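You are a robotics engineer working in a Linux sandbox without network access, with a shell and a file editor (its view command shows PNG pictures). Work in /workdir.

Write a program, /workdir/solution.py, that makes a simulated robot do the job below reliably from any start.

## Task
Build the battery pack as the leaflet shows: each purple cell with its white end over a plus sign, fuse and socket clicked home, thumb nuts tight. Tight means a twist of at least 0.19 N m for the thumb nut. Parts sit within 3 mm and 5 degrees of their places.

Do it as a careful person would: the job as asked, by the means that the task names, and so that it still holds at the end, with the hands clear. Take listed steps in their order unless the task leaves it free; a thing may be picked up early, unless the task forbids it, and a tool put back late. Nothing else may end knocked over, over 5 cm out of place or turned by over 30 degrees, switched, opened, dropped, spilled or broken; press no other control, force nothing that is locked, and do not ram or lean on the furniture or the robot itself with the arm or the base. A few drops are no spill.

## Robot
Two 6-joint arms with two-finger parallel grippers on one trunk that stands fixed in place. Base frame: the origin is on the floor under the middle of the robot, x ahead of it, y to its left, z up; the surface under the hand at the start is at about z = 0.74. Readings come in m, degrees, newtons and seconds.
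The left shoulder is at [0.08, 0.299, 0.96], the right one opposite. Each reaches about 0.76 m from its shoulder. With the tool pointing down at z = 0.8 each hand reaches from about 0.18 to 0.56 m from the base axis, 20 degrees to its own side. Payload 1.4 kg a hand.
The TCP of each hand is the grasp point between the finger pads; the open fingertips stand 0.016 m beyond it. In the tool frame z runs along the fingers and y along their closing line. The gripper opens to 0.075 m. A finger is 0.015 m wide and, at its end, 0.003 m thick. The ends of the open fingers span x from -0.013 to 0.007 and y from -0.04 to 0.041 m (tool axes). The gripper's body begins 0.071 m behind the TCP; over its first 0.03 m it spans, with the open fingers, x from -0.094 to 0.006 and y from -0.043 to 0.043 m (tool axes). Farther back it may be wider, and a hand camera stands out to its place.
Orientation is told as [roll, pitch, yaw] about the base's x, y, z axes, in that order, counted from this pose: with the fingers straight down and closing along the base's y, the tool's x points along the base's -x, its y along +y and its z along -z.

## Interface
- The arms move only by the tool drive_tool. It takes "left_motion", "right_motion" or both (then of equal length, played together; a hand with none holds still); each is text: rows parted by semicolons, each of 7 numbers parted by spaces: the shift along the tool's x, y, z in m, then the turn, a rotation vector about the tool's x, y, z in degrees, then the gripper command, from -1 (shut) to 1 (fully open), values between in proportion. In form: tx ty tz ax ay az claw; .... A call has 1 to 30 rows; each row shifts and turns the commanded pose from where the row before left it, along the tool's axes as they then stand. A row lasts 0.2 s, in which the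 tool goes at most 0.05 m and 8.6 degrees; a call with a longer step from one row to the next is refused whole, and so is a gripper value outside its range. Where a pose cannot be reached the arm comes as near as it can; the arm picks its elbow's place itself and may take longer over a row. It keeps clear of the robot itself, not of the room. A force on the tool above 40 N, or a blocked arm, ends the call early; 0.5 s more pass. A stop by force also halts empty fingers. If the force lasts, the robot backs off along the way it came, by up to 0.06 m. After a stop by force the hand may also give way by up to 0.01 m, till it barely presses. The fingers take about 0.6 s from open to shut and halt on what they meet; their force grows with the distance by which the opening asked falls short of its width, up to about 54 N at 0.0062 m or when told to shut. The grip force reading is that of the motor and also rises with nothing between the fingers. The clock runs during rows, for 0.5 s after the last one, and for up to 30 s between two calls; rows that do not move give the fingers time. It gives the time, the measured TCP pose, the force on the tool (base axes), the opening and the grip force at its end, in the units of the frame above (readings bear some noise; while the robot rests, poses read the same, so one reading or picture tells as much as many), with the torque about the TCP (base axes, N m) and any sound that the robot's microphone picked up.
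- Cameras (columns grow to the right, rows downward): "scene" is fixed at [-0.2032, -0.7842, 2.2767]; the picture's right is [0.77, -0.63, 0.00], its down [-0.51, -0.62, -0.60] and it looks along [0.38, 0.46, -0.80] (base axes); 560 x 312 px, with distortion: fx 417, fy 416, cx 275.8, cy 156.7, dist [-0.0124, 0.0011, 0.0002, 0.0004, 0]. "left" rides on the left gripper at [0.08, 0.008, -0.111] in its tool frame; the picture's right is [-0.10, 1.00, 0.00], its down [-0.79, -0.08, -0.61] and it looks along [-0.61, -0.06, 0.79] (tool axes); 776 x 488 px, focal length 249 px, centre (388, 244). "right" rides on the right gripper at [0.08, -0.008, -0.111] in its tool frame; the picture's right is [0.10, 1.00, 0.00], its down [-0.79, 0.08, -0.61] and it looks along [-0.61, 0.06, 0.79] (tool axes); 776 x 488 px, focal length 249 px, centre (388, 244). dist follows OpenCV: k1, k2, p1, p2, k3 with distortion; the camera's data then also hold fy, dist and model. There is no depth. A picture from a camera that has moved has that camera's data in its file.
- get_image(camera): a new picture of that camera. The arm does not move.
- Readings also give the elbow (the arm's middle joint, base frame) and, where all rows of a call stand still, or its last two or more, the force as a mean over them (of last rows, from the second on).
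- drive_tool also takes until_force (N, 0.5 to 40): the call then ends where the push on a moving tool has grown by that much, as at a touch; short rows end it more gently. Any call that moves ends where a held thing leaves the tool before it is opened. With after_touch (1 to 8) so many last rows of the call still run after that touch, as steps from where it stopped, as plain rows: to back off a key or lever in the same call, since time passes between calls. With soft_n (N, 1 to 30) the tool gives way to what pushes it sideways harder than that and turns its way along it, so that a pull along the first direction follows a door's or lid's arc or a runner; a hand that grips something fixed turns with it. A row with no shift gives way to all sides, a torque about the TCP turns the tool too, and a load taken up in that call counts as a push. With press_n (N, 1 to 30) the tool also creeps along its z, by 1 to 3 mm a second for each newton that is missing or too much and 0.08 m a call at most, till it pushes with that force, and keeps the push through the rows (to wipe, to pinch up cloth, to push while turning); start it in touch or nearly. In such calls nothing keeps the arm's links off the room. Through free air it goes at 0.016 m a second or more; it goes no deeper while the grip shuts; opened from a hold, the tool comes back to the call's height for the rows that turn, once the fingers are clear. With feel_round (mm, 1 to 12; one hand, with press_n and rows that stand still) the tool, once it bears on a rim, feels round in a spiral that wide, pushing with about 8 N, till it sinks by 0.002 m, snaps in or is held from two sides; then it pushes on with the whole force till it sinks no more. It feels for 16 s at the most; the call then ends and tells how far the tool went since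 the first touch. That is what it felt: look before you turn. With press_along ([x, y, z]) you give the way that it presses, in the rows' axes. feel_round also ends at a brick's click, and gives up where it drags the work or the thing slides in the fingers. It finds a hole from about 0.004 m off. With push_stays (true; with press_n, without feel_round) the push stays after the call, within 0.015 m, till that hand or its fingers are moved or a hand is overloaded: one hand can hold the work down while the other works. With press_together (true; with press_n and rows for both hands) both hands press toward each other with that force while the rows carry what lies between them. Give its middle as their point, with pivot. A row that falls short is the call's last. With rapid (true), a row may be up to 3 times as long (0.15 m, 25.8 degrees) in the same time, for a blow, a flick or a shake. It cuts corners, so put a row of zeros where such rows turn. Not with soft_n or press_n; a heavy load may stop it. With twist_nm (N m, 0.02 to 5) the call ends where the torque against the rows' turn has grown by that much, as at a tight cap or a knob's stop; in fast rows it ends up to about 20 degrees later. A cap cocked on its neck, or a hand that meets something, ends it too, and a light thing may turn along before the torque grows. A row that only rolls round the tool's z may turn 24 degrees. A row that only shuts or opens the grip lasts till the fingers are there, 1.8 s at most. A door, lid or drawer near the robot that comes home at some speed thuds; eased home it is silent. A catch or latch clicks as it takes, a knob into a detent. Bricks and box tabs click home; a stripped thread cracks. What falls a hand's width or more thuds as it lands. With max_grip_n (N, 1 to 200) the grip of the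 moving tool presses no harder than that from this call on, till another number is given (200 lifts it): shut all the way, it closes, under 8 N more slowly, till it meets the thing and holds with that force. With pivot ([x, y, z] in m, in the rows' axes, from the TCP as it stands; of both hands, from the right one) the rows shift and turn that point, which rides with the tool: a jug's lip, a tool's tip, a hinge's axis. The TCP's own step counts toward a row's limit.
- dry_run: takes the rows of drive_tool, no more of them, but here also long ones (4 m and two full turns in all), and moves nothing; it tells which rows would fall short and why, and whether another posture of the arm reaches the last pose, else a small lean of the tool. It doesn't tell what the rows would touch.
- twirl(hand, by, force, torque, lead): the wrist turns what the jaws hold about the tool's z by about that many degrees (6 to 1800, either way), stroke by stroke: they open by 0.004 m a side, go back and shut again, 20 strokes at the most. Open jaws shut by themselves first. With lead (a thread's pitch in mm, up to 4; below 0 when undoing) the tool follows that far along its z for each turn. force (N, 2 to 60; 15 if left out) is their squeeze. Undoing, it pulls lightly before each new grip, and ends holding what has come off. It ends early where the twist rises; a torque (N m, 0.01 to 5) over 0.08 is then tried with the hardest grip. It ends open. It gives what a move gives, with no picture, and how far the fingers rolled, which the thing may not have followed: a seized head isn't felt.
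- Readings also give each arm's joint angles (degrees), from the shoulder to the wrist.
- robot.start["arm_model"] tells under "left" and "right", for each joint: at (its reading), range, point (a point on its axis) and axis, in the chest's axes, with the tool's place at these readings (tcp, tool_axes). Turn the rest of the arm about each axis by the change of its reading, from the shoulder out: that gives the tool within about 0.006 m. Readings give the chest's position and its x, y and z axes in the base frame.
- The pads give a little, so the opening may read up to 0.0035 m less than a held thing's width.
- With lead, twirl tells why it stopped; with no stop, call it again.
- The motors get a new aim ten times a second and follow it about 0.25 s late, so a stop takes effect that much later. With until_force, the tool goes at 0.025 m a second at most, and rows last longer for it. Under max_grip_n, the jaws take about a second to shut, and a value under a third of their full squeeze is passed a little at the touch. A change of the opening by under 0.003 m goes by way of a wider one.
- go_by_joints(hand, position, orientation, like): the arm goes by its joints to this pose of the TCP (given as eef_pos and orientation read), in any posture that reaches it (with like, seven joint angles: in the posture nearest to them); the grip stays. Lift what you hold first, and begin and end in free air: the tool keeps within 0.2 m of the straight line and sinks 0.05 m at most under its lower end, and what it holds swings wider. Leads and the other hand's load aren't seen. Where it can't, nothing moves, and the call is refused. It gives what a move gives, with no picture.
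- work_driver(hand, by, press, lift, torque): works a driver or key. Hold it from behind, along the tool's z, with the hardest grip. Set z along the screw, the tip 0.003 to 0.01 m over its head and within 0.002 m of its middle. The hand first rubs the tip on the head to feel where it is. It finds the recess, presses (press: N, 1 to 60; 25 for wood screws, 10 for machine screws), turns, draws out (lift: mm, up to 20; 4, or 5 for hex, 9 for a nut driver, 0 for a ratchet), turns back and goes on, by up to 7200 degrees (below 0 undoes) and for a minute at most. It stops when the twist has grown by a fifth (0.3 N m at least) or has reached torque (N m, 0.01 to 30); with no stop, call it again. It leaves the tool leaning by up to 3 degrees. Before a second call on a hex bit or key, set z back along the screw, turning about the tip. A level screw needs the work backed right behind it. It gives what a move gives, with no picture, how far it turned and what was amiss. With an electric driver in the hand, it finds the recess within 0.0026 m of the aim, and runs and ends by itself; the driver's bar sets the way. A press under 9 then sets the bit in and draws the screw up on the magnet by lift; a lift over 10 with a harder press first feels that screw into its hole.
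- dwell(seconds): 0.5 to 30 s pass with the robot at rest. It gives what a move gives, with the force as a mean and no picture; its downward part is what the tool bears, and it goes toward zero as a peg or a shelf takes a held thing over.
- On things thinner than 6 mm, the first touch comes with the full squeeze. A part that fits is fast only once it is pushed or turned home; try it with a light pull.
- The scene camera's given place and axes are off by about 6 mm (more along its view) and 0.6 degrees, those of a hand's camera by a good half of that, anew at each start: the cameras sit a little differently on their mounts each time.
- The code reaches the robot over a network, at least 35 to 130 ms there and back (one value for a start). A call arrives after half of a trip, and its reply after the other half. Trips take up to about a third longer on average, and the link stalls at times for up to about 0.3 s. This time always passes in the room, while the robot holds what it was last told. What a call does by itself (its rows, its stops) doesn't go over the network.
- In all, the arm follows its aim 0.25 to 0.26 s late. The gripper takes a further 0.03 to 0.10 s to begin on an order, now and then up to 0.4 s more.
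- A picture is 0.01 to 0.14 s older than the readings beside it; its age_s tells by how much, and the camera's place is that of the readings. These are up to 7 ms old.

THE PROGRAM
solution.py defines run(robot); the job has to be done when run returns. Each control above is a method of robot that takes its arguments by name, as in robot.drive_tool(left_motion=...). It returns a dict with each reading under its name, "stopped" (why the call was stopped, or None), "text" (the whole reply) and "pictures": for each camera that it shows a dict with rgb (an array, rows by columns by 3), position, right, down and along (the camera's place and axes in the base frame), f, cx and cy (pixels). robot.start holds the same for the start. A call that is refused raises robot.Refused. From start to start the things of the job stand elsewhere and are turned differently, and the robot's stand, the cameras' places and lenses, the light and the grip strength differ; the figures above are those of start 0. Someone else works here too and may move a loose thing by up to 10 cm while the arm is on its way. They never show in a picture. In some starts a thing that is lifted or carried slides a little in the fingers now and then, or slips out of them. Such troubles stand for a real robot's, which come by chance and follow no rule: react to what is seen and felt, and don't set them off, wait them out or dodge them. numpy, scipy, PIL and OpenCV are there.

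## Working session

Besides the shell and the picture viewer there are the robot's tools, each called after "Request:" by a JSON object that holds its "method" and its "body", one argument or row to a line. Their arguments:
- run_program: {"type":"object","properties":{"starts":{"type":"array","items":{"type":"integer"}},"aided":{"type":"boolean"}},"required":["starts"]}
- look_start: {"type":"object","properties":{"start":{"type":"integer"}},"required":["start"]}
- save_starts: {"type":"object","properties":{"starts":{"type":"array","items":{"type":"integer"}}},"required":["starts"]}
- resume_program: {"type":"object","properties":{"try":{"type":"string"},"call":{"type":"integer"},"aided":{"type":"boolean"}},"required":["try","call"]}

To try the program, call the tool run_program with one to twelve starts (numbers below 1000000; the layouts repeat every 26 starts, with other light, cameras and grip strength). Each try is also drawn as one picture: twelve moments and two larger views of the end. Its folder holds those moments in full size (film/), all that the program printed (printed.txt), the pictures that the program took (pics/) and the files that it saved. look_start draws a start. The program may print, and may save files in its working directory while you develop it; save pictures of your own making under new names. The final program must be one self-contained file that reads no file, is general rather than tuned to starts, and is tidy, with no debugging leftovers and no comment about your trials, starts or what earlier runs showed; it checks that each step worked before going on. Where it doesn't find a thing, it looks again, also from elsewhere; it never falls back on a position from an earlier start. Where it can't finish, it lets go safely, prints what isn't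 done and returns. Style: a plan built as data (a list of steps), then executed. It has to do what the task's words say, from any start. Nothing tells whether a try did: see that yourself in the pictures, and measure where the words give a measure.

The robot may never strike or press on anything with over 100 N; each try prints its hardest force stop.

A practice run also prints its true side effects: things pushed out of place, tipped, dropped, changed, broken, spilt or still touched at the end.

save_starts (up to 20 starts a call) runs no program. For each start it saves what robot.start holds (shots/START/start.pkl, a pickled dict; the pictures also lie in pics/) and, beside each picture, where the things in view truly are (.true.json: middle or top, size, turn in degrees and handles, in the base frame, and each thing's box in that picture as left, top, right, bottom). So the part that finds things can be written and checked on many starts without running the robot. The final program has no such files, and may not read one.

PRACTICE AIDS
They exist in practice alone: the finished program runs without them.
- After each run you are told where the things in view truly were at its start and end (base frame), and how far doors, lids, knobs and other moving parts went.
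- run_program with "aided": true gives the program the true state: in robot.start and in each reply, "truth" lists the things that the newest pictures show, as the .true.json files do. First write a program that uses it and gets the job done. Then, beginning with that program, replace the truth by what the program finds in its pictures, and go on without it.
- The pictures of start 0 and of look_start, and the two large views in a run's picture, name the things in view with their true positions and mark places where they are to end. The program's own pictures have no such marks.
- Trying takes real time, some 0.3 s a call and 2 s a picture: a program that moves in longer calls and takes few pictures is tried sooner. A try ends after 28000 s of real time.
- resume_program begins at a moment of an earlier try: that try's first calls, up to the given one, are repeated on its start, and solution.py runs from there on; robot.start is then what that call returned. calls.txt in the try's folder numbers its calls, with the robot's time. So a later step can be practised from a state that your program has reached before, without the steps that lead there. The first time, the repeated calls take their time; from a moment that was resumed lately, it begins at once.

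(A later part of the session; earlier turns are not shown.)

```bash
cd /workdir/dev; cat src/k_handle.py
```

```text
from j_plan import *  # dev

# ---------------------------------------------------------------- taking and leaving things

# Where a thing is in the tool's frame, when it is looked at from near by or from high up.
CLOSE_SPOTS = ((60, 0, 10), (50, 0, 50), (30, 0, 100), (0, 0, 170))
HIGH_SPOTS = ((40, 0, 140), (20, 0, 200), (-20, 0, 280))
RESTING_LEVELS = (0, 9, 21, 33, 45)
FAINT_SCORE, FAIR_SCORE = 0.4, 0.5
# The share of its contrast that the housing keeps when it is seen through the lid.
VEIL = 0.3
HOVER = 30.0
RUN_UP = 16.0
GUARD_N = 22.0
PINCH_N = 14.0
DEPTH_DOUBT = 4.0
PITCH = 1.0
STROKE_GAP, STROKE_STEP = 44.0, 5
TURNING_N = 26.0
# The reading at which a nut counts as tight: 0.19 N m, the joints' friction, and a margin.
TIGHT_NM = 0.36


class Load:
    """A thing in a hand. `grasp` is the tool's pose in the thing's frame."""

    def __init__(self, arm, thing, grasp, width):
        self.arm, self.thing, self.grasp, self.taken, self.width = arm, thing, grasp, grasp, width
        self.known = stiffness(np.array([2, 2, 1.3]), 1, arm.tool[:3, :3].T) + stiffness(np.array([50, 0.4, 50]), 50)

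    @property
    def pose(self):
        return self.arm.tool @ inv(self.grasp)

    @property
    def corners(self):
        """The corners of the thing's bounding box, in the tool's frame."""
        return apply(inv(self.grasp), grid(*self.thing.kind.body.bounds.T))

    @property
    def points(self):
        skin = apply(inv(self.grasp), self.thing.kind.skin[:, :3])
        return np.vstack([np.c_[skin, np.zeros(len(skin))], hand_points(self.width)])

    @property
    def held(self):
        return max(self.width - 6, 0.8) < self.arm.gap < self.width + 1.8

    def check(self):
        if not self.held:
            raise Trouble("the %s is not in the fingers" % self.thing.kind.name)

    def measure(self, view, others):
        """Updates the grasp from a picture. The thing can slide and turn only between the pads.

        One picture tells little of depth and of that turn, so it needs a much better fit to be believed in these."""
        tool, shape = view.camera @ inv(self.arm.mount), self.thing.kind.shape
        tip, axes = shift(z=TIP - 4), np.kron(np.eye(2), tool[:3, :3])

        def about_tip(information, at):
            return moved_to(axes @ information @ axes.T, (tool @ tip)[:3, 3], at[:3, 3])

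        def attempt(degrees, doubt, slide):
            at = tool @ tip @ turn(Y, degrees) @ inv(tip) @ inv(self.grasp)
            pads = stiffness(np.array([4, 0.4, 4]), np.array([0.7, doubt, 0.7]))
            fit = Fit([view], shape, at, about_tip(pads, at), others, (6, 3.5, 2, 1.5), 400, slide, shaded=True)
            fit.score, change = quality(fit), difference(inv(tool) @ fit.pose, inv(self.grasp))
            fit.merit = fit.score - 0.1 * (doubt > 2) - 0.2 * abs(change[4]) - 0.005 * np.linalg.norm(change[:3])
            return fit

        fits = [attempt(0, 1, 0), attempt(0, 1, 9), attempt(0, 8, 0)]
        if max(fit.score for fit in fits) < 0.75 * self.arm.sharpness:
            fits += [attempt(degrees, 8, 12) for degrees in (-12, 12, -28, 28)]
        best = max(fits, key=lambda fit: fit.merit)
        before = self.grasp  # dev
        if best.score > 0.35:
            known = self.known if best in fits[:2] else stiffness(np.array([3, 0.4, 3]), np.array([0.7, 25, 0.7]))
            at, sight = tool @ inv(self.taken), np.r_[unit(best.pose[:3, 3] - view.camera[:3, 3]), 0, 0, 0]
            seen = np.linalg.inv(np.linalg.inv(best.information + stiffness(30, 30)) + DEPTH_DOUBT ** 2 * np.outer(sight, sight))
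            self.grasp = inv(nudged(at, np.linalg.solve(seen + about_tip(known, at), seen @ difference(best.pose, at)))) @ tool
            self.taken = self.taken if best in fits[:2] else self.grasp
        log("    held", np.round([f.score for f in fits], 2).tolist(), fits.index(best), best.count, *[difference(p, inv(before)) * [1, 1, 1, 57, 57, 57] for p in (inv(tool) @ best.pose, inv(self.grasp))], "gap", self.arm.gap)  # dev
        return best


class Searcher(Lookout):
    """Looks closely at things, and for those that aren't where they were."""

    def __init__(self, robot):
        super().__init__(robot)
        self.load, self.searches = None, 0

    def sight_housing(self, arm):
        """A picture, placed by what it shows of the housing. Notes the arm's error as it now stands."""
        view = arm.look()
        others = self.scene.around(self.housing.place, 180, [self.housing, self.load and self.load.thing])
        others = [(shape, arm.error @ at) for shape, at in others]
        others += [(self.load.thing.kind.shape, self.load.pose)] if self.load else []
        view.contrast = VEIL if self.load and self.load.thing.kind is LID else 1.0
        fits = []
        for x, y in ((0, 0), (4, 0), (-4, 0), (0, 5), (0, -5)):
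            guess = shift(x, y) @ arm.error @ self.housing.pose
            prior = moved_to(stiffness(3, 0.6), arm.tool[:3, 3], guess[:3, 3])
            fits.append(Fit([view], HOUSING, guess, prior, others, (7, 4, 2.5, 1.5), 700))
            if fits[-1].share > 0.6 * arm.sharpness:
                break
        fit = max(fits, key=lambda fit: fit.share)
        if fit.support > 60 and fit.share > 0.4 * arm.sharpness:
            arm.error = fit.pose @ inv(self.housing.pose)
        log("    housing", fit.share, fit.count, len(fits), "err", difference(arm.error @ arm.tool, arm.tool) * [1, 1, 1, 57, 57, 57])  # dev
        view.fit = fit; fit.pose = inv(arm.error) @ fit.pose  # dev
        view.camera, view.contrast = inv(arm.error) @ view.camera, 1.0
        return view

    def views_of(self, place, count, spots):
        """Pictures of a place from different sides, by the arm that is best placed."""
        offers = []
        for arm in self.arms:
            joints, cameras = self.scene.viewpoints(arm, place, spots)
            if len(joints):
                ways = cameras[:, :3, 3] - place
                costs = np.log(np.linalg.norm(ways, axis=1)) + 2.5 * np.maximum(0.72 - unit(ways)[:, 2], 0)
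                offers.append((np.sort(costs)[:25].mean() - 0.02 * np.log(len(costs)) - 0.05 * (arm is self.working),
                               arm, joints, unit(ways), costs))
        if not offers:
            return []
        _, arm, joints, ways, costs = min(offers, key=lambda offer: offer[0])
        views = []
        for _ in range(count):
            i = (costs + np.abs(joints - arm.joints).max(1) / 500).argmin()
            costs = costs + 0.8 * np.exp(-np.sum((ways - ways[i]) ** 2, 1) / 0.35)
            self.go(arm, joints[i])
            arm.error = np.eye(4)
            views.append(self.sight_housing(arm) if self.over_housing(place) else arm.look())
        return views

    def over_housing(self, place):
        return self.housing.distance([[*place[:2], JIG_LIFT]])[0] < 0

    def match(self, thing, views, area, hints=()):
        """Takes for the thing's pose the one that fits the views best: a hint, or one anywhere in the area."""
        def options():
            yield from (Thing(thing.kind, at) for at in hints)
            overhead = Overhead(views, *area)
            yield from guesses(scene, overhead, thing.kind, 1, (0,) if thing.kind is LID else RESTING_LEVELS)

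        scene = copy.copy(self.scene)
        scene.things = [other for other in scene.things if other is not thing]
        fits = [other for other in rate(scene, views, options(), 1) if not clash(other, scene.things)] if views else []
        best = max(fits, key=lambda other: other.score, default=Thing(thing.kind, thing.pose))
        log("  match", thing.kind.name, thing.score, "->", np.round([f.score for f in fits], 2).tolist(), difference(best.pose, thing.pose) * [1, 1, 1, 57, 57, 57])  # dev
        [show("match %.2f" % best.score, v, best.place, 20 + 0.5 * thing.kind.size.max(), [(Edges(v, thing.kind.shape, best.pose, scene.around(best.place, 100), 300), best.pose)]) for v in best_views(views, best.place, 3)]  # dev
        if best.score > FAINT_SCORE:
            thing.pose = best.pose
        thing.score = best.score
        return best.score

    def close_views(self, thing):
        return self.views_of(thing.place + 60 * (thing.kind.size.max() > 100) * Z, 3, CLOSE_SPOTS)

    def look_closely(self, thing, views=None):
        """Looks at a thing's place from near by. Gives how well the thing is seen there."""
        reach = 35 + thing.kind.size.max() / 2
        return self.match(thing, views or self.close_views(thing), (thing.place - reach, thing.place + reach), [thing.pose])

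    def search(self, thing):
        """Looks for a thing round its last place, then over the whole bench."""
        if thing in self.scene.things:
            views = self.views_of(thing.place * [1, 1, 0], 5, HIGH_SPOTS)
            if self.match(thing, views, (thing.place - 220, thing.place + 220)) > FAINT_SCORE:
                if self.look_closely(thing) > FAIR_SCORE:
                    return
            self.scene.things.remove(thing)
        self.searches += 1
        views = [view for arm in sorted(self.arms, key=lambda arm: arm is not self.working) for view in self.sweep(
            arm, NEAR_ROWS + FAR_ROWS, 70 * np.sin(2 * self.searches))]
        if self.match(thing, views, self.area) > FAINT_SCORE:
            self.scene.things.append(thing)
            if self.look_closely(thing) > FAINT_SCORE:
                return
            self.scene.things.remove(thing)
        raise Trouble("the %s is not to be found" % thing.kind.name)

    def make_sure(self, thing):
        """Finds out just how a thing lies, wherever it is."""
        before, score = thing.pose, thing.score > FAINT_SCORE and self.look_closely(thing)
        if score < (FAINT_SCORE if max(spread(before, thing.pose, thing.kind.body.corners)) < 7 else FAIR_SCORE):
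            self.search(thing)
        thing.sure = True


class Handler(Searcher):
    """Takes things, leaves them, presses and screws them."""

    def hover(self, arm, tool, opening=None):
        """Comes down to a tool pose from wherever the arm is: with its load, or with its fingers that wide."""
        above = self.scene.raised(arm, arm.model.clip(arm.joints_for(tool)), tool[2, 3] + RUN_UP)
        if self.load:
            self.go(arm, above, 0, self.load.points, [self.load.thing])
        else:
            self.go(arm, above, opening)
        arm.error = np.eye(4)
        if not arm.glide(tool):
            raise Trouble("the hand met something: %s" % arm.stopped)
        arm.learn_lag(0.8)

    @staticmethod
    def settle(arm, tool, points, within, up=Z):
        """Comes to a tool pose exactly. The joints stick, so each try comes down anew and mends the last one's miss."""
        for _ in range(2):
            if not (arm.glide(shift(*RUN_UP * up) @ tool, 12) and arm.glide(tool, until_force=GUARD_N)):
                raise Trouble("the hand met something: %s" % arm.stopped)
            arm.learn_lag(0.7)
            sideways, height = spread(arm.tool, tool, points)
            log("    settle", sideways, height)  # dev
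            if sideways < within and height < 2.5 * within:
                break

    @staticmethod
    def back_off(arm, height=HOVER):
        arm.glide(shift(*height * away(arm.meant)) @ arm.meant)

    # ------------------------------------------------------------ taking

    def take(self, move):
        arm, thing, kind = move.arm, move.thing, move.thing.kind
        tool = thing.pose @ move.turned @ move.grasp
        tips = grid((-5, 5), (-move.opening / 2, move.opening / 2), TIP)
        self.hover(arm, shift(*HOVER * away(tool)) @ tool, move.opening)
        view, thing.sure = arm.look(), False
        fit = locate(self.scene, thing, [view], 4, 4, False, 1.0, 0.4)
        change = difference(fit.pose, thing.pose)
        log("    hover", fit.score, fit.share, fit.count, change * [1, 1, 1, 57, 57, 57])  # dev
        show("hover %.2f" % fit.score, view, tool[:3, 3] + 12 * tool[:3, 2], 15 + 0.4 * kind.size.max(), [(fit.edges[0], fit.own[0])])  # dev
        if fit.score < FAINT_SCORE and fit.share < 0.55 * arm.sharpness or np.linalg.norm(change[:3]) > 10:
            thing.score = fit.score
            raise Trouble("the %s is not where it was" % kind.name)
        tool = same_way_round(kind, fit.pose, thing.pose) @ move.turned @ move.grasp
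        self.settle(arm, shift(*14 * away(tool)) @ tool, tips, 0.25 * (move.opening - move.width) / 2, away(tool))
        arm.glide(tool, until_force=GUARD_N)
        log("    down", difference(arm.tool, tool) * [1, 1, 1, 57, 57, 57], arm.force)  # dev
        if arm.tool[2, 3] - tool[2, 3] > 4:
            self.back_off(arm)
            raise Trouble("the fingers don't get round the %s" % kind.name)
        miss = (inv(tool) @ arm.tool)[:3, 3]
        if move.askew and kind in PLATES:
            arm.grip(0, max_grip_n=PINCH_N)
            log("    pinch", arm.gap)  # dev
            arm.glide(shift(z=14) @ tool, 5, until_force=GUARD_N)
            log("    pinch", arm.gap, arm.force)  # dev
        arm.grip(0, max_grip_n=200)
        log("    gap", arm.gap, "of", move.width)  # dev
        if not move.askew and arm.gap > move.width + 0.8:
            arm.grip(move.opening)
            arm.glide(shift(z=2.5) @ arm.meant)
            miss = (inv(tool) @ arm.tool)[:3, 3] / 2
            arm.grip(0)
            log("    again gap", arm.gap, "of", move.width, miss)  # dev
        self.load = Load(arm, thing, shift(*move.grasp[:3, [0, 2]] @ miss[[0, 2]]) @ move.grasp, move.width)
        if not (move.askew or self.load.held):
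            self.let_go(move.opening)
            raise Trouble("the fingers did not get hold of the %s" % kind.name)
        self.back_off(arm)
        self.load.check()

    # ------------------------------------------------------------ leaving

    def choose_release(self, poses, costs):
        """The best of the poses to let the load go in, as it is now held; and how far to open there."""
        load = self.load
        held = Grasps(load.grasp[None], np.array([load.width]), np.zeros(1))
        station = Station(self.scene, [load.arm], held, poses, costs, LEAVING_MARGINS, [load.thing], leeway=0.7)
        station.check_best(0, 0)
        if station.least[0, 0] == np.inf:
            raise Trouble("the %s can't be set down as it is held" % load.thing.kind.name)
        p = station.costs[0, :, 0].argmin()
        return station.poses[p], station.checked[p, 0]

    def let_go(self, opening):
        load, self.load = self.load, None
        load.thing.pose = inv(load.arm.error) @ load.pose
        load.arm.grip(opening)
        self.back_off(load.arm)

    def touch_down(self):
        """Lowers the load, if it is still held, till it meets what is under it."""
        load, arm = self.load, self.load.arm
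        if arm.gap > 0.8:
            arm.glide(shift(z=-apply(arm.tool, load.points[:, :3])[:, 2].min()) @ arm.tool, 6, until_force=8)

    def put_away(self, planned=None):
        """Leaves the load at a spare place: the planned one if it can; at the worst, tipped as it is held."""
        load, arm, kind = self.load, self.load.arm, self.load.thing.kind
        poses, costs = spare_places(self.scene, load.thing, load.pose[:3, 3] if planned is None else planned[:3, 3])
        tipped = np.array([pose(at[:3, 3], turn(Z, 15 * (k % 7 - 3))[:3, :3] @ load.pose[:3, :3])
                           for k, at in enumerate(poses[:100])])
        tipped[:, 2, 3] = -(tipped[:, 2, :3] @ kind.body.corners.T).min(1)
        poses, costs = np.r_[poses, tipped], np.r_[costs, costs[:100] + 15]
        if planned is not None:
            poses, costs = np.r_[poses, [planned]], np.r_[costs, -6]
        at, _ = self.choose_release(poses, costs)
        for _ in range(2):
            self.hover(arm, shift(z=HOVER) @ at @ load.grasp)
            load.check()
            view = arm.look()
            fit = load.measure(view, self.scene.behind(load.thing, at[:3, 3], 100))
            show("spare %.2f" % fit.score, view, load.pose[:3, 3], 20 + 0.5 * kind.size.max(), [(fit.edges[0], fit.pose)])  # dev
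            if max(spread(load.pose, shift(z=HOVER) @ at, kind.body.corners)) < 10:
                break
            at, _ = self.choose_release(poses, costs)
        arm.glide(shift(z=-0.5) @ at @ load.grasp, 6, until_force=GUARD_N)
        self.let_go(min(load.width + 9, FULL_GAP))
        load.thing.pose = squared_up(kind, at)
        load.thing.sure = lies_level(load.thing)

    def measure_load(self, seat):
        """Looks at the load and the housing together. Gives the load's pose in the scene."""
        load, arm = self.load, self.load.arm
        load.check()
        view = self.sight_housing(arm)
        fit = load.measure(view, self.scene.behind(load.thing, seat.place, 60 + seat.kind.size.max() / 2))
        show("load %.2f h%.2f" % (fit.score, view.fit.share), view, apply(inv(arm.error) @ arm.tool, (0, 0, 20)), 35 + 0.25 * seat.kind.size.max(), [(fit.edges[0], fit.pose), (view.fit.edges[0], view.fit.pose)])  # dev
        HOOKS["meas"](self, seat, fit, view)  # dev
        return inv(arm.error) @ load.pose

    def choose_way(self, seat, release, failed):
        """The way in that suits the hand best, and has failed least. The last one, straight down, is a makeshift."""
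        load, costs = self.load, []
        for way in seat.ways:
            tools = seat.stops(release, way)[:-1] @ load.grasp
            room = self.scene.clearance(tools, hand_points(load.width), [load.thing]).min()
            costs.append(effort(self.scene, load.arm, tools).max() + 2 * max(1 - room, 0) + 4 * failed.count(way))
        log("    ways", np.round(costs, 1).tolist())  # dev
        return seat.ways[np.argmin(np.r_[costs[:-1], min(costs[-1], 20) + 7])]

    def line_up(self, seat, failed):
        """Brings the load to the start of a way in. Gives the way, the pose to let go in, and how far to open there."""
        load, arm = self.load, self.load.arm
        release, opening = self.choose_release(*seat.options())
        way = self.choose_way(seat, release, failed)
        within = 2.4 if len(way) > 2 else 1.0 + seat.kind.size.max() / 300
        self.hover(arm, seat.stops(release, way)[0] @ load.grasp)
        for attempt in range(4):
            now = self.measure_load(seat)
            poses, costs = seat.options()
            apart = np.linalg.norm(difference(poses, release) * [1, 1, 0, 30, 30, 30], axis=1)
            release, opening = self.choose_release(poses, costs + np.minimum(apart, 1) + apart / 10)
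            first = seat.stops(release, way)[0]
            miss = spread(now, first, seat.kind.body.corners)
            log("  line-up", miss[0], miss[1], "release", difference(release, seat.home(release)) * [1, 1, 1, 57, 57, 57], opening)  # dev
            if miss[0] < within * (1 + attempt / 3) and miss[1] < 4 or attempt == 3:
                return way, release, opening
            if miss[0] > 15:
                self.hover(arm, first @ load.grasp)
            else:
                self.settle(arm, arm.error @ first @ load.grasp, load.corners, within)

    def wiggle(self, reach, degrees, depth=4.0):
        """Bears down lightly on what the load has met, and moves it round in widening loops."""
        load, arm = self.load, self.load.arm
        tool, middle = arm.meant, load.pose[:3, 3]
        tool[2, 3] = arm.tool[2, 3] - depth
        k = np.arange(56)
        size = np.minimum(1, np.minimum((k + 4) / 40, (55 - k) / 6))
        tools = [shift(*middle + reach * s * np.array([np.cos(a), np.sin(a), 0])) @ turn(Z, degrees * s * np.sin(0.43 * a))
                 @ shift(*-middle) @ tool for s, a in zip(size, k * np.pi / 4)]
        arm.glide(tool)
        arm.play(arm.model.clip(arm.joints_for(np.array(tools))))
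        log("    wiggle", arm.tool[2, 3] - tool[2, 3] - depth, arm.force)  # dev

    def lower(self, at, step=11.0, give=4.0):
        """Lowers the load toward a pose in steps, but stops once it is held up. Gives by how much the hand stays above."""
        arm = self.load.arm
        tool = arm.error @ at @ self.load.grasp
        drop = arm.meant[2, 3] - tool[2, 3]
        for rest in np.linspace(drop, 0, int(max(drop, 0) / step) + 2)[1:]:
            free = arm.glide(shift(z=rest) @ tool, 5, until_force=GUARD_N)
            log("    down", rest, difference(arm.tool, shift(z=rest) @ tool) * [1, 1, 1, 57, 57, 57], arm.force)  # dev
            if not free or arm.tool[2, 3] > tool[2, 3] + rest + give:
                break
        self.load.check()
        return arm.tool[2, 3] - tool[2, 3]

    def is_in(self, seat, release):
        """Whether a picture shows the load past all that could hold it up, or as low as it should be let go."""
        now, corners = self.measure_load(seat), seat.kind.body.corners
        rise, drop = ((apply(at, corners) - apply(seat.home(at), corners))[:, 2] for at in (now, release))
        log("  inserted", rise.max(), drop.max(), difference(now, release) * [1, 1, 1, 57, 57, 57])  # dev
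        aside = spread(now, same_way_round(seat.kind, release, now), corners)[0]
        return (rise < np.maximum(seat.throat, drop + 3.5)).all() and aside < 5 + seat.kind.size.max() / 70

    def work_in(self, seat, stops, release):
        """Takes the lined-up load down its way, and wiggles it where it is held up. Tells whether it got in."""
        reaches = [3.5, 5.5]
        for left, stop in zip(range(len(stops))[::-1], stops):
            while self.lower(stop) > (6.5 if left else 4.5) or not (left or self.is_in(seat, release)):
                if not reaches:
                    return False
                reach = reaches.pop(0)
                self.wiggle(reach, min(reach * 60 / seat.kind.size.max(), 4))
        return True

    def feel_in(self, seat, stops, release):
        """Lets the lined-up load find its way in by touch, and pushes it home. Tells whether it got there."""
        arm, clicks = self.load.arm, self.load.arm.clicks
        self.lower(stops[-1], 4.0, 2.2)
        arm.bear_down(seat.push, feel_round=4)
        log("    felt", arm.clicks - clicks, arm.force)  # dev
        return self.is_in(seat, release) and not seat.snaps or seat.snaps and arm.clicks > clicks

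    def insert(self, seat):
        """Brings the load into its seat and lets it go.

        The camera tells least along its line of sight, so a straight way that has failed is tried to either side on that."""
        failed, arm = [], self.load.arm
        while len(failed) < 3:
            way, release, opening = self.line_up(seat, failed)
            sight = unit(((arm.tool @ arm.mount)[:3, 3] - self.load.pose[:3, 3]) * [1, 1, 0])
            stops = shift(*sight * (0, 3, -3)[failed.count(way)] * (way is seat.ways[-1])) @ seat.stops(release, way)
            if failed.count(way) and way is seat.ways[-1]:
                self.settle(arm, arm.error @ stops[0] @ self.load.grasp, self.load.corners, 1.0)
            if (self.feel_in if seat.push else self.work_in)(seat, stops[1:], release):
                return self.let_go(opening)
            failed.append(way)
            self.back_off(arm, seat.entry)
        raise Trouble("the %s does not go in" % seat.name)

    # ------------------------------------------------------------ pressing and screwing

    def press(self, thing, force):
        """Presses a part down with the shut fingertips: in its middle, or toward its higher end."""
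        kind = thing.kind
        spots = apply(thing.pose, np.outer((0, -0.27, 0.27), kind.size * (kind.size > 50) * (kind.size == kind.size.max())))
        spot = spots[(spots[:, 2] + (1, 0, 0)).argmax()]
        eye = inv(thing.pose) @ shift(*spot + 100 * Z)
        top = spot + Z * (100 - min(kind.body.cast(eye[:3, 3], -eye[None, :3, 2])[0][0], 100))
        tools = np.array([tool_pose((0, 0, 5 * np.sin(np.radians(forward))), yaw, forward) @ shift(z=-TIP)
                          for yaw in range(-180, 180, 10) for forward in range(0, 51, 10)])
        tips = Grasps(tools, np.zeros(len(tools)), np.zeros(len(tools)))
        cost, a, g = best_grasp(Station(self.scene, self.arms, tips, [shift(*top)], [0], (0.1,), [thing], leeway=1.0))
        if cost == np.inf:
            raise Trouble("no finger gets at the %s" % kind.name)
        arm, tool = self.arms[a], shift(*top) @ tools[g]
        self.hover(arm, shift(z=20) @ tool, 0)
        self.sight_housing(arm)
        self.settle(arm, shift(z=8) @ arm.error @ tool, [TIP * Z], 1.0)
        arm.glide(arm.error @ tool, 4, until_force=GUARD_N)
        arm.bear_down(force)
        log("  pressed", difference(arm.tool, arm.error @ tool)[:3], arm.force)  # dev
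        self.back_off(arm)

    def best_stroke(self, nut):
        """The arm and the tool poses for the longest easy clockwise stroke round a nut."""
        offers = []
        for arm, forward in itertools.product(self.arms, range(0, 56, 5)):
            yaws = heading(nut.place - arm.model.foot) + np.arange(120, -121, -STROKE_STEP)
            tools = np.array([tool_pose(nut.place + 2.6 * Z, yaw, forward) @ shift(z=3.5 - TIP) for yaw in yaws])
            joints = arm.joints_for(tools)
            easy = (arm.model.slack(joints) > 6) & (arm.model.slack(arm.joints_for(shift(z=LIFT) @ tools)) > 0)
            easy[easy] = self.scene.clearance(shift(z=-4) @ tools[easy], hand_points(STROKE_GAP), [nut]) > 2
            for good, run in itertools.groupby(range(len(yaws)), easy.__getitem__):
                run = list(run)
                if good and len(run) > 6:
                    strain = np.maximum(35 - joints[run, 2].min(), 0)
                    offers.append((STROKE_STEP * len(run) - 0.5 * forward - 2 * strain, arm, tools[run]))
        if not offers:
            raise Trouble("no hand can turn the nut")
        return max(offers, key=lambda offer: offer[0])[1:]

    @staticmethod
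    def twist(arm, place):
        """The torque with which a nut at that place resists the hand."""
        return arm.moment[2] + np.cross(arm.tool[:3, 3] - place, arm.force)[2] / 1000

    def screw_down(self, nut, thread):
        """Runs a nut down stroke by stroke. Once it stops, it is drawn tight in small steps; gives the torque."""
        arm, tools = self.best_stroke(nut)
        self.hover(arm, shift(z=HOVER) @ tools[0], STROKE_GAP)
        fit = locate(self.scene, nut, [self.sight_housing(arm)], 1.5, 2, False, 1.0, 0.4)
        place = apply(arm.error, fit.pose[:3, 3] if fit.score > FAIR_SCORE else nut.place)
        log("  stroke", arm.side, len(tools), np.degrees(np.arccos(-tools[0, 2, 2])), fit.score, fit.pose[:3, 3] - nut.place)  # dev
        tools, turned, tightenings, torque = shift(*place - nut.place) @ tools, 0.0, 0, 0.0
        self.settle(arm, shift(z=12) @ tools[0], [TIP * Z], 1.5)
        arm.glide(tools[0], until_force=GUARD_N)
        while turned < 360 * (thread / PITCH + 4) and tightenings < 4:
            stroke = shift(z=-min(turned / 360 * PITCH, thread)) @ tools
            joints = arm.joints_for(stroke)
            arm.grip(0, max_grip_n=TURNING_N + 8 * max(tightenings - 1, 0))
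            if not 21 < arm.gap < 28:
                break
            if tightenings:
                torque = 0.0
                for step in joints[1:9]:
                    arm.follow(step, 15)
                    torque = max(torque, self.twist(arm, place))
                    log("    twist", self.twist(arm, place))  # dev
                    if torque > TIGHT_NM:
                        break
            else:
                arm.follow(joints, 40, twist_nm=0.15)
            snug = arm.stopped or self.twist(arm, place) > 0.2 or torque > 0.2
            reached = np.linalg.norm(joints - arm.joints, axis=1).argmin()
            turned, tightenings = turned + STROKE_STEP * reached, tightenings + 1 if snug else 0
            log("    turned", turned, arm.gap, self.twist(arm, place), difference(arm.tool, stroke[reached])[:3], arm.force)  # dev
            arm.grip(STROKE_GAP)
            if torque > TIGHT_NM:
                break
            if arm.astray:
                arm.get_bearings()
            arm.follow(joints[reached::-1], 40)
            arm.learn_lag(0.7)
            if np.linalg.norm(arm.tool[:3, 3] - stroke[0, :3, 3]) > 3:
                arm.follow(joints[0])
        arm.grip(STROKE_GAP, max_grip_n=200)
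        self.back_off(arm)
        nut.pose = shift(z=-min(turned / 360 * PITCH, thread)) @ nut.pose
        return torque
```

```bash
cd /workdir/dev; cat src/j_plan.py
```

```text
from i_survey import *  # dev

# ---------------------------------------------------------------- choosing grasps

TAKING_MARGINS = (7.0, 4.5, 2.5)
LEAVING_MARGINS = (4.0, 2.2, 1.3)
REGRASP_COST = 3.5
LIFT = 45.0
PLATES = (BLUE_PLATE, RED_PLATE)
HAND_OUTPOSTS = np.vstack([grid((-5.5, 5.5), 0, TIP), grid(-98, (-45, 45), -54), grid(99, (-20, 20), -100)])
Grasps = collections.namedtuple("Grasps", "tools widths costs")


class Crowded(Trouble):
    """A thing can't be taken where it lies."""


def spread(a, b, points):
    """How far the points get apart at most, in two poses: along the bench, and in height."""
    apart = apply(a, points) - apply(b, points)
    return np.hypot(apart[:, 0], apart[:, 1]).max(), np.abs(apart[:, 2]).max()


def same_way_round(kind, at, like):
    """The pose, with a round thing turned about its axis to be most like the other pose."""
    if kind.spin is None:
        return at
    options = at @ turn(kind.spin, np.arange(0, 360, 0.5))
    return options[(options * like)[:, :3, :3].sum((1, 2)).argmax()]


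@functools.lru_cache(maxsize=None)
def grasps_of(kind):
    """The ways to hold a kind of thing: tool poses in its frame, each with the width held and a cost."""
    tilts = np.arange(0, 360, 5 if kind.size.max() < 40 else 7.5)
    corner = 4 * np.minimum(np.abs(np.sin(np.radians(tilts))), np.abs(np.cos(np.radians(tilts))))
    tools, widths, costs = [], [], []
    for (axis, width, depth, points), sign, shallow in itertools.product(kind.holds, (1, -1), (0, 1.7)):
        y, z = sign * axis, np.roll(axis, 1)
        facing = pose(axes=np.array([np.cross(y, z), y, z]).T) @ turn(Y, tilts)
        facing[:, :3, 3] = facing[:, :3, 2] * (depth - shallow - corner - TIP)[:, None]
        hand = hand_points(width + 4)[::3, :3]
        for point in points:
            own = shift(*point) @ facing
            inside = (hand @ own[:, :3, :3].transpose(0, 2, 1) + own[:, None, :3, 3]).reshape(-1, 3)
            own = own[kind.body.distance(inside).reshape(len(own), -1).min(1) > 1]
            off_middle = np.linalg.norm(point) / (0.3 * kind.size.max() + 10)
            tools.append(own)
            widths += [width] * len(own)
            costs += [0.5 * shallow + off_middle ** 2 + 1.5 * (width > 50)] * len(own)
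    return Grasps(np.concatenate(tools), np.array(widths), np.array(costs))


def away(tool):
    """The way up, per mm of height, that keeps each finger in its own plane and leads out from under the stand."""
    way = Z + X * np.clip((STAND_X + 50 - tool[0, 3]) / 40, 0, 0.9)
    way -= tool[:3, 1] * (way @ tool[:3, 1])
    return way / max(way[2], 0.8)


def effort(scene, arm, tools):
    """What it costs to work with the tool there, and to see it; infinite where the arm can't, or can't lift from there."""
    def beyond(value, scale):
        return (np.maximum(value, 0) / scale) ** 2

    costs = np.full(tools.shape[:-2], np.inf, np.float32)
    lowest = (tools[..., 2, :3] @ HAND_OUTPOSTS.T).min(-1) + tools[..., 2, 3]
    possible = (tools[..., 2, 2] < -0.45) & (lowest > 0.5)
    joints = arm.joints_for(tools[possible])
    reached = arm.model.slack(joints) > 2.5
    possible[possible], joints = reached, joints[reached]
    tools = tools[possible]
    room = np.minimum(arm.model.slack(joints), arm.model.slack(arm.joints_for(shift(z=LIFT) @ tools)) + 4)
    tilt = np.degrees(np.arccos(np.minimum(-tools[:, 2, 2], 1)))
    eyes, tips = (tools @ arm.mount)[:, :3, 3], (tools @ shift(z=TIP))[:, :3, 3]
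    cost = (beyond(32 - joints[:, 2], 11) + beyond(14 - room, 9) + beyond(tilt, 45)
            + beyond(0.5 - unit(eyes - tips)[:, 2], 0.25) + np.minimum(beyond(behind_stand(eyes + 30 * Z, tips) + 10, 12), 12)
            + np.minimum(beyond(12 - scene.wrist_room(arm, joints), 8), 25))
    costs[possible] = np.where(room > 2.5, cost, np.inf)
    return costs


def crowding(room):
    return np.where(room > 0.2, (np.maximum(3 - room, 0) / 1.6) ** 2, np.inf)


class Station:
    """Poses in which a thing may be taken or left, and the cost of that by arm, pose and grasp.

    Till it has been checked, a cost counts only what is in the way of the fingers' corners.
    The things in `skip` aren't in the way, and all others are `leeway` mm farther off than they seem.
    `care` tells how much an awkward posture counts."""

    def __init__(self, scene, arms, grasps, poses, costs, margins, skip=(), usable=None, leeway=0.0, care=1.0):
        self.scene, self.grasps, self.poses, self.margins = scene, grasps, np.array(poses), margins
        self.skip, self.leeway, self.checked = skip, leeway, {}
        self.costs = np.full((len(arms), len(poses), len(grasps.costs)), np.inf, np.float32)
        for a, arm in enumerate(arms):
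            chosen = np.arange(len(grasps.costs)) if usable is None else np.flatnonzero(usable[a])
            for p in np.array_split(np.arange(len(poses)), len(poses) * len(chosen) // 50000 + 1):
                tools = self.poses[p, None] @ grasps.tools[chosen]
                self.costs[a][np.ix_(p, chosen)] = care * effort(scene, arm, tools) + np.array(costs)[p, None]
        self.crowding = np.zeros(self.costs.shape[1:], np.float32)
        for width in set(grasps.widths) if usable is None else ():
            p, g = np.nonzero(np.isfinite(self.costs).any(0) & (grasps.widths == width))
            corners = hand_points(width + 2 * margins[-1])[-FINGER_CORNERS:]
            room = scene.clearance(self.poses[p] @ grasps.tools[g], corners, skip, 3)
            self.crowding[p, g] = crowding(room + leeway)
        self.costs += self.crowding
        self.least = self.costs.min(1)

    def tightness(self, tool, width):
        """The cost of the things that crowd the hand at a grasp, and the opening at which it is least."""
        frames = np.array([shift(*height * away(tool)) @ tool for height in (0, 7, 16, 30)])
        widest, best = self.margins[0], (np.inf, width + 2 * self.margins[-1])
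        for margin in np.minimum(self.margins, (FULL_GAP - width) / 2):
            room = self.scene.clearance(frames, hand_points(width + 2 * margin), self.skip, 4).min() + self.leeway
            best = min(best, (float(crowding(room)) + (widest - margin) ** 2 / widest / 4, width + 2 * margin))
            if room > 3 or room < -8:
                break
        return best

    def check(self, p, g):
        """Counts in what crowds the hand. Tells whether that was new."""
        if (p, g) in self.checked:
            return False
        cost, self.checked[p, g] = self.tightness(self.poses[p] @ self.grasps.tools[g], self.grasps.widths[g])
        self.costs[:, p, g] += max(cost - self.crowding[p, g], 0) if cost < np.inf else cost
        self.least[:, g] = self.costs[:, :, g].min(1)
        return True

    def check_best(self, a, g):
        """Checks poses till the best one for that arm and grasp is known. Tells whether anything was new."""
        fresh = False
        while np.isfinite(self.least[a, g]) and self.check(self.costs[a, :, g].argmin(), g):
            fresh = True
        return fresh


def cheapest(costs):
    return np.unravel_index(costs.argmin(), costs.shape)


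def best_grasp(*stations):
    """The least cost of a grasp that suits all the stations, with its arm and number."""
    while True:
        costs = sum(station.least for station in stations) + stations[0].grasps.costs
        a, g = cheapest(costs)
        if costs[a, g] == np.inf or not any(station.check_best(a, g) for station in stations):
            return costs[a, g], a, g


def set_down(scene, thing):
    """A thing's pose, moved onto the ground if it is seen a little above or in it."""
    kind = thing.kind
    gap = apply(thing.pose, kind.body.corners)[:, 2].min() - scene.ground(thing.place)
    lowered = shift(z=-max(gap, -4)) @ thing.pose
    if gap < 0 or gap < 5.5 and lies_level(thing) and (gap < 2.5 or all(
            other.distance(apply(lowered, kind.skin[:, :3])).min() > -1 for other in scene.things if other is not thing)):
        return lowered
    return thing.pose


class Source(Station):
    """The ways to take a thing. Fingers that close on it askew turn it on the bench, or tip a standing plate.

    After each failure with the thing, other grasps are favoured."""

    def __init__(self, scene, arms, thing):
        kind, self.thing = thing.kind, thing
        thing.pose = set_down(scene, thing)
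        hemmed_in = any(other.kind in (CASE, TRAY) and other.distance([thing.place * [1, 1, 0] + 3 * Z])[0] < 2
                        for other in scene.things)
        if kind in PLATES and thing.pose[2, 2] > 0.9:
            angles = np.arange(-28, 29, 7)
            skewed = thing.pose @ shift(z=12) @ turn(Y, angles) @ shift(z=-12)
        else:
            angles = np.zeros(1) if kind is NUT or hemmed_in or kind.size.max() > 100 else np.arange(-24, 25, 12)
            skewed = shift(*thing.place) @ turn(Z, angles) @ shift(*-thing.place) @ thing.pose
        spins = np.array([UPRIGHT]) if kind.spin is None else kind.twins
        self.skews = np.repeat(angles, len(spins))
        super().__init__(scene, arms, grasps_of(kind), (skewed[:, None] @ spins).reshape(-1, 4, 4),
                         (self.skews / 10) ** 2 + np.abs(self.skews) / 10, TAKING_MARGINS, [thing])
        self.costs += 1.5 * thing.failures * np.random.default_rng(thing.failures).random(len(self.grasps.costs))
        self.least = self.costs.min(1)

    def check(self, p, g):
        self.skip = () if self.skews[p] else [self.thing]
        return super().check(p, g)


class Move:
    """An arm takes a thing and leaves it: in its seat or, if that can't be done with one grasp, at a spare place."""

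    def __init__(self, arms, source, a, g, spare=None):
        p = source.costs[a, :, g].argmin()
        self.arm, self.thing, self.spare = arms[a], source.thing, spare
        self.grasp, self.width, self.opening = source.grasps.tools[g], source.grasps.widths[g], source.checked[p, g]
        self.turned, self.askew = inv(self.thing.pose) @ source.poses[p], source.skews[p] != 0
        log("  move", self.thing.kind.name, self.thing.place.round(), self.arm.side, "w", self.width, "open", self.opening, "skew", source.skews[p], "cost", source.least[a, g], "joints", self.arm.joints_for(source.poses[p] @ self.grasp).round(), "direct" if spare is None else spare[:3, 3].round())  # dev


def spare_places(scene, thing, near, count=700):
    """Poses on bare bench, clear of all things, in which the thing can lie; and their costs."""
    kind, random = thing.kind, np.random.default_rng(len(scene.things) + int(thing.place[0]))
    cells = np.argwhere(scene.bare > 16) * scene.area.step + scene.area.low
    cells = cells[(cells[:, 0] < 600) & (np.linalg.norm(cells - near[:2], axis=1) < 450)]
    rests = random.choice(len(kind.rests), 6 * count, p=unit(np.r_[3.0, np.ones(len(kind.rests) - 1)]) ** 2)
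    poses = turn(Z, random.uniform(0, 360, len(rests))) @ np.array(kind.rests)[rests]
    poses[:, :2, 3] += cells[random.integers(len(cells), size=len(rests))]
    corners = np.c_[grid(*kind.body.bounds.T), np.zeros(8)]
    skin = np.vstack([corners, kind.skin[::len(kind.skin) // 25 + 1]])
    world = skin[:, :3] @ poses[:, :3, :3].transpose(0, 2, 1) + poses[:, None, :3, 3]
    good = np.flatnonzero(scene.bare[scene.area.cells(world)].min(1) > 8)
    for other in scene.things:
        if other is not thing:
            good = good[other.distance(world[good].reshape(-1, 3)).reshape(len(good), -1).min(1) > 16]
    good = good[:count]
    return poses[good], 2.5 * (rests[good] > 0) + np.linalg.norm(poses[good, :2, 3] - near[:2], axis=1) / 500


def plan_move(scene, arms, things, seat=None):
    """The next move that takes one of the things toward the seat; without a seat, one out of the way."""
    kind, grasps = things[0].kind, grasps_of(things[0].kind)
    sources, direct, last = [], (np.inf,), 0.0
    if seat:
        target = Station(scene, arms, grasps, *seat.options(), LEAVING_MARGINS, things, care=2.0 if seat.push else 1.0)
        last = best_grasp(target)[0]
        if last == np.inf:
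            raise Trouble("no hand can leave the %s in its place" % kind.name)
    for thing in things:
        sources.append(Source(scene, arms, thing))
        if seat:
            direct = min(direct, (*best_grasp(sources[-1], target), sources[-1]), key=lambda option: option[0])
        if direct[0] < last + 1.5:
            break
    first, source = min(((best_grasp(source)[0], source) for source in sources), key=lambda option: option[0])
    log("  plan first", first, "last", last, "direct", direct[0])  # dev
    if first == np.inf:
        raise Crowded("no hand can take the %s" % kind.name)
    if direct[0] > first + last + REGRASP_COST:
        thing = source.thing
        usable = source.least + grasps.costs < first + 6
        if seat:
            usable |= target.least + grasps.costs < last + 6
        poses, costs = spare_places(scene, thing, (thing.place + seat.place) / 2 if seat else thing.place)
        spare = Station(scene, arms, grasps, poses, costs, TAKING_MARGINS, [thing], usable)
        some = np.flatnonzero(usable.any(0))
        tipped = np.linalg.norm(poses[:, 2, :3] - (seat.pose if seat else kind.rests[0])[2, :3], axis=1)
        while len(poses):
            there = spare.costs[..., some] + (source.least + grasps.costs)[:, None, some]
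            onward = spare.costs[..., some] + ((target.least if seat else 0 * usable) + grasps.costs)[:, None, some]
            costs = there.min((0, 2)) + np.minimum(onward.min((0, 2)), 40 + 20 * tipped) + REGRASP_COST
            p = costs.argmin()
            if costs[p] >= direct[0]:
                break
            (a1, g1), (a2, g2) = ((a, some[g]) for a, g in (cheapest(there[:, p]), cheapest(onward[:, p])))
            goes_on = seat and np.isfinite(onward[a2, p].min())
            if not (source.check_best(a1, g1) or spare.check(p, g1)
                    or goes_on and (target.check_best(a2, g2) or spare.check(p, g2))):
                log("  relay", costs[p], "then", arms[a2].side, spare.costs[a2, p, g2])  # dev
                return Move(arms, source, a1, g1, poses[p])
    if direct[0] == np.inf:
        raise Trouble("no grasp takes the %s to its place" % kind.name)
    return Move(arms, direct[3], *direct[1:3])


class Seat:
    """Where a part belongs, and how it gets there.

    entry: the height over the seat from which it can touch the housing. throat: the height below which nothing
    can hold it up any more. drops: where it may be let go, as (y, z) from the seat. leans: the angles by which
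    its far side may then be up, about the pivot. ways: each lists stops on the way in, as (x, y, z, degrees
    about x, degrees about y) from the seat; some lie beyond a wall, which then guides the part.
    push: the force with which it is felt in; without one it is lowered. snaps: it has to click home.
    thread: how far it is then screwed down."""

    def __init__(self, housing, name, kind, place, yaw=0.0, entry=15.0, throat=5.0, drops=((0, 0),), leans=(0,),
                 pivot=(0, 0, 0), ways=(), push=0.0, snaps=False, thread=0.0):
        self.name, self.kind, self.pose = name, kind, housing @ shift(*place) @ turn(Z, yaw)
        self.place, self.axes = self.pose[:3, 3], housing[:3, :3]
        self.entry, self.throat, self.drops, self.leans, self.pivot = entry, throat, drops, leans, np.array(pivot, float)
        self.ways = (*ways, ((0, 0, entry + 5, 0, 0), (0, 0, 0, 0, 0)))
        self.push, self.snaps, self.thread = push, snaps, thread

    def options(self):
        """The poses in which the part may be let go, and their costs."""
        poses, costs = [], []
        for (aside, drop), lean in itertools.product(self.drops, self.leans):
            leaning = shift(*self.pivot) @ turn(Y, -lean) @ shift(*-self.pivot)
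            poses.append(shift(*self.axes @ (0, aside, drop)) @ self.pose @ leaning @ self.kind.twins)
            costs += [abs(aside) / 4 + drop / 5 + (lean / 6) ** 2] * len(self.kind.twins)
        return np.concatenate(poses), costs

    def stops(self, release, way):
        """The part's poses on a way in, for one pose to let it go in."""
        above = release[2, 3] - self.place[2]
        return np.array([nudged(release, np.r_[self.axes @ (x, y, max(z - above, 0)), self.axes[:, :2] @ np.radians(tips)])
                         for x, y, z, *tips in way])

    def home(self, at):
        """The seat's pose that is most like a pose of the part."""
        options = self.pose @ self.kind.twins
        return same_way_round(self.kind, options[np.linalg.norm(rotvec(options @ inv(at)), axis=1).argmin()], at)

    def miss(self, at):
        """How far a pose of the part is from the seat at most: along the bench, and in height."""
        return spread(at, self.home(at), self.kind.body.corners)

    def holds(self, at):
        sideways, height = self.miss(at)
        return sideways < 5.5 and height < min(self.throat - 1, 2.6 + self.kind.size.max() / 65)
```

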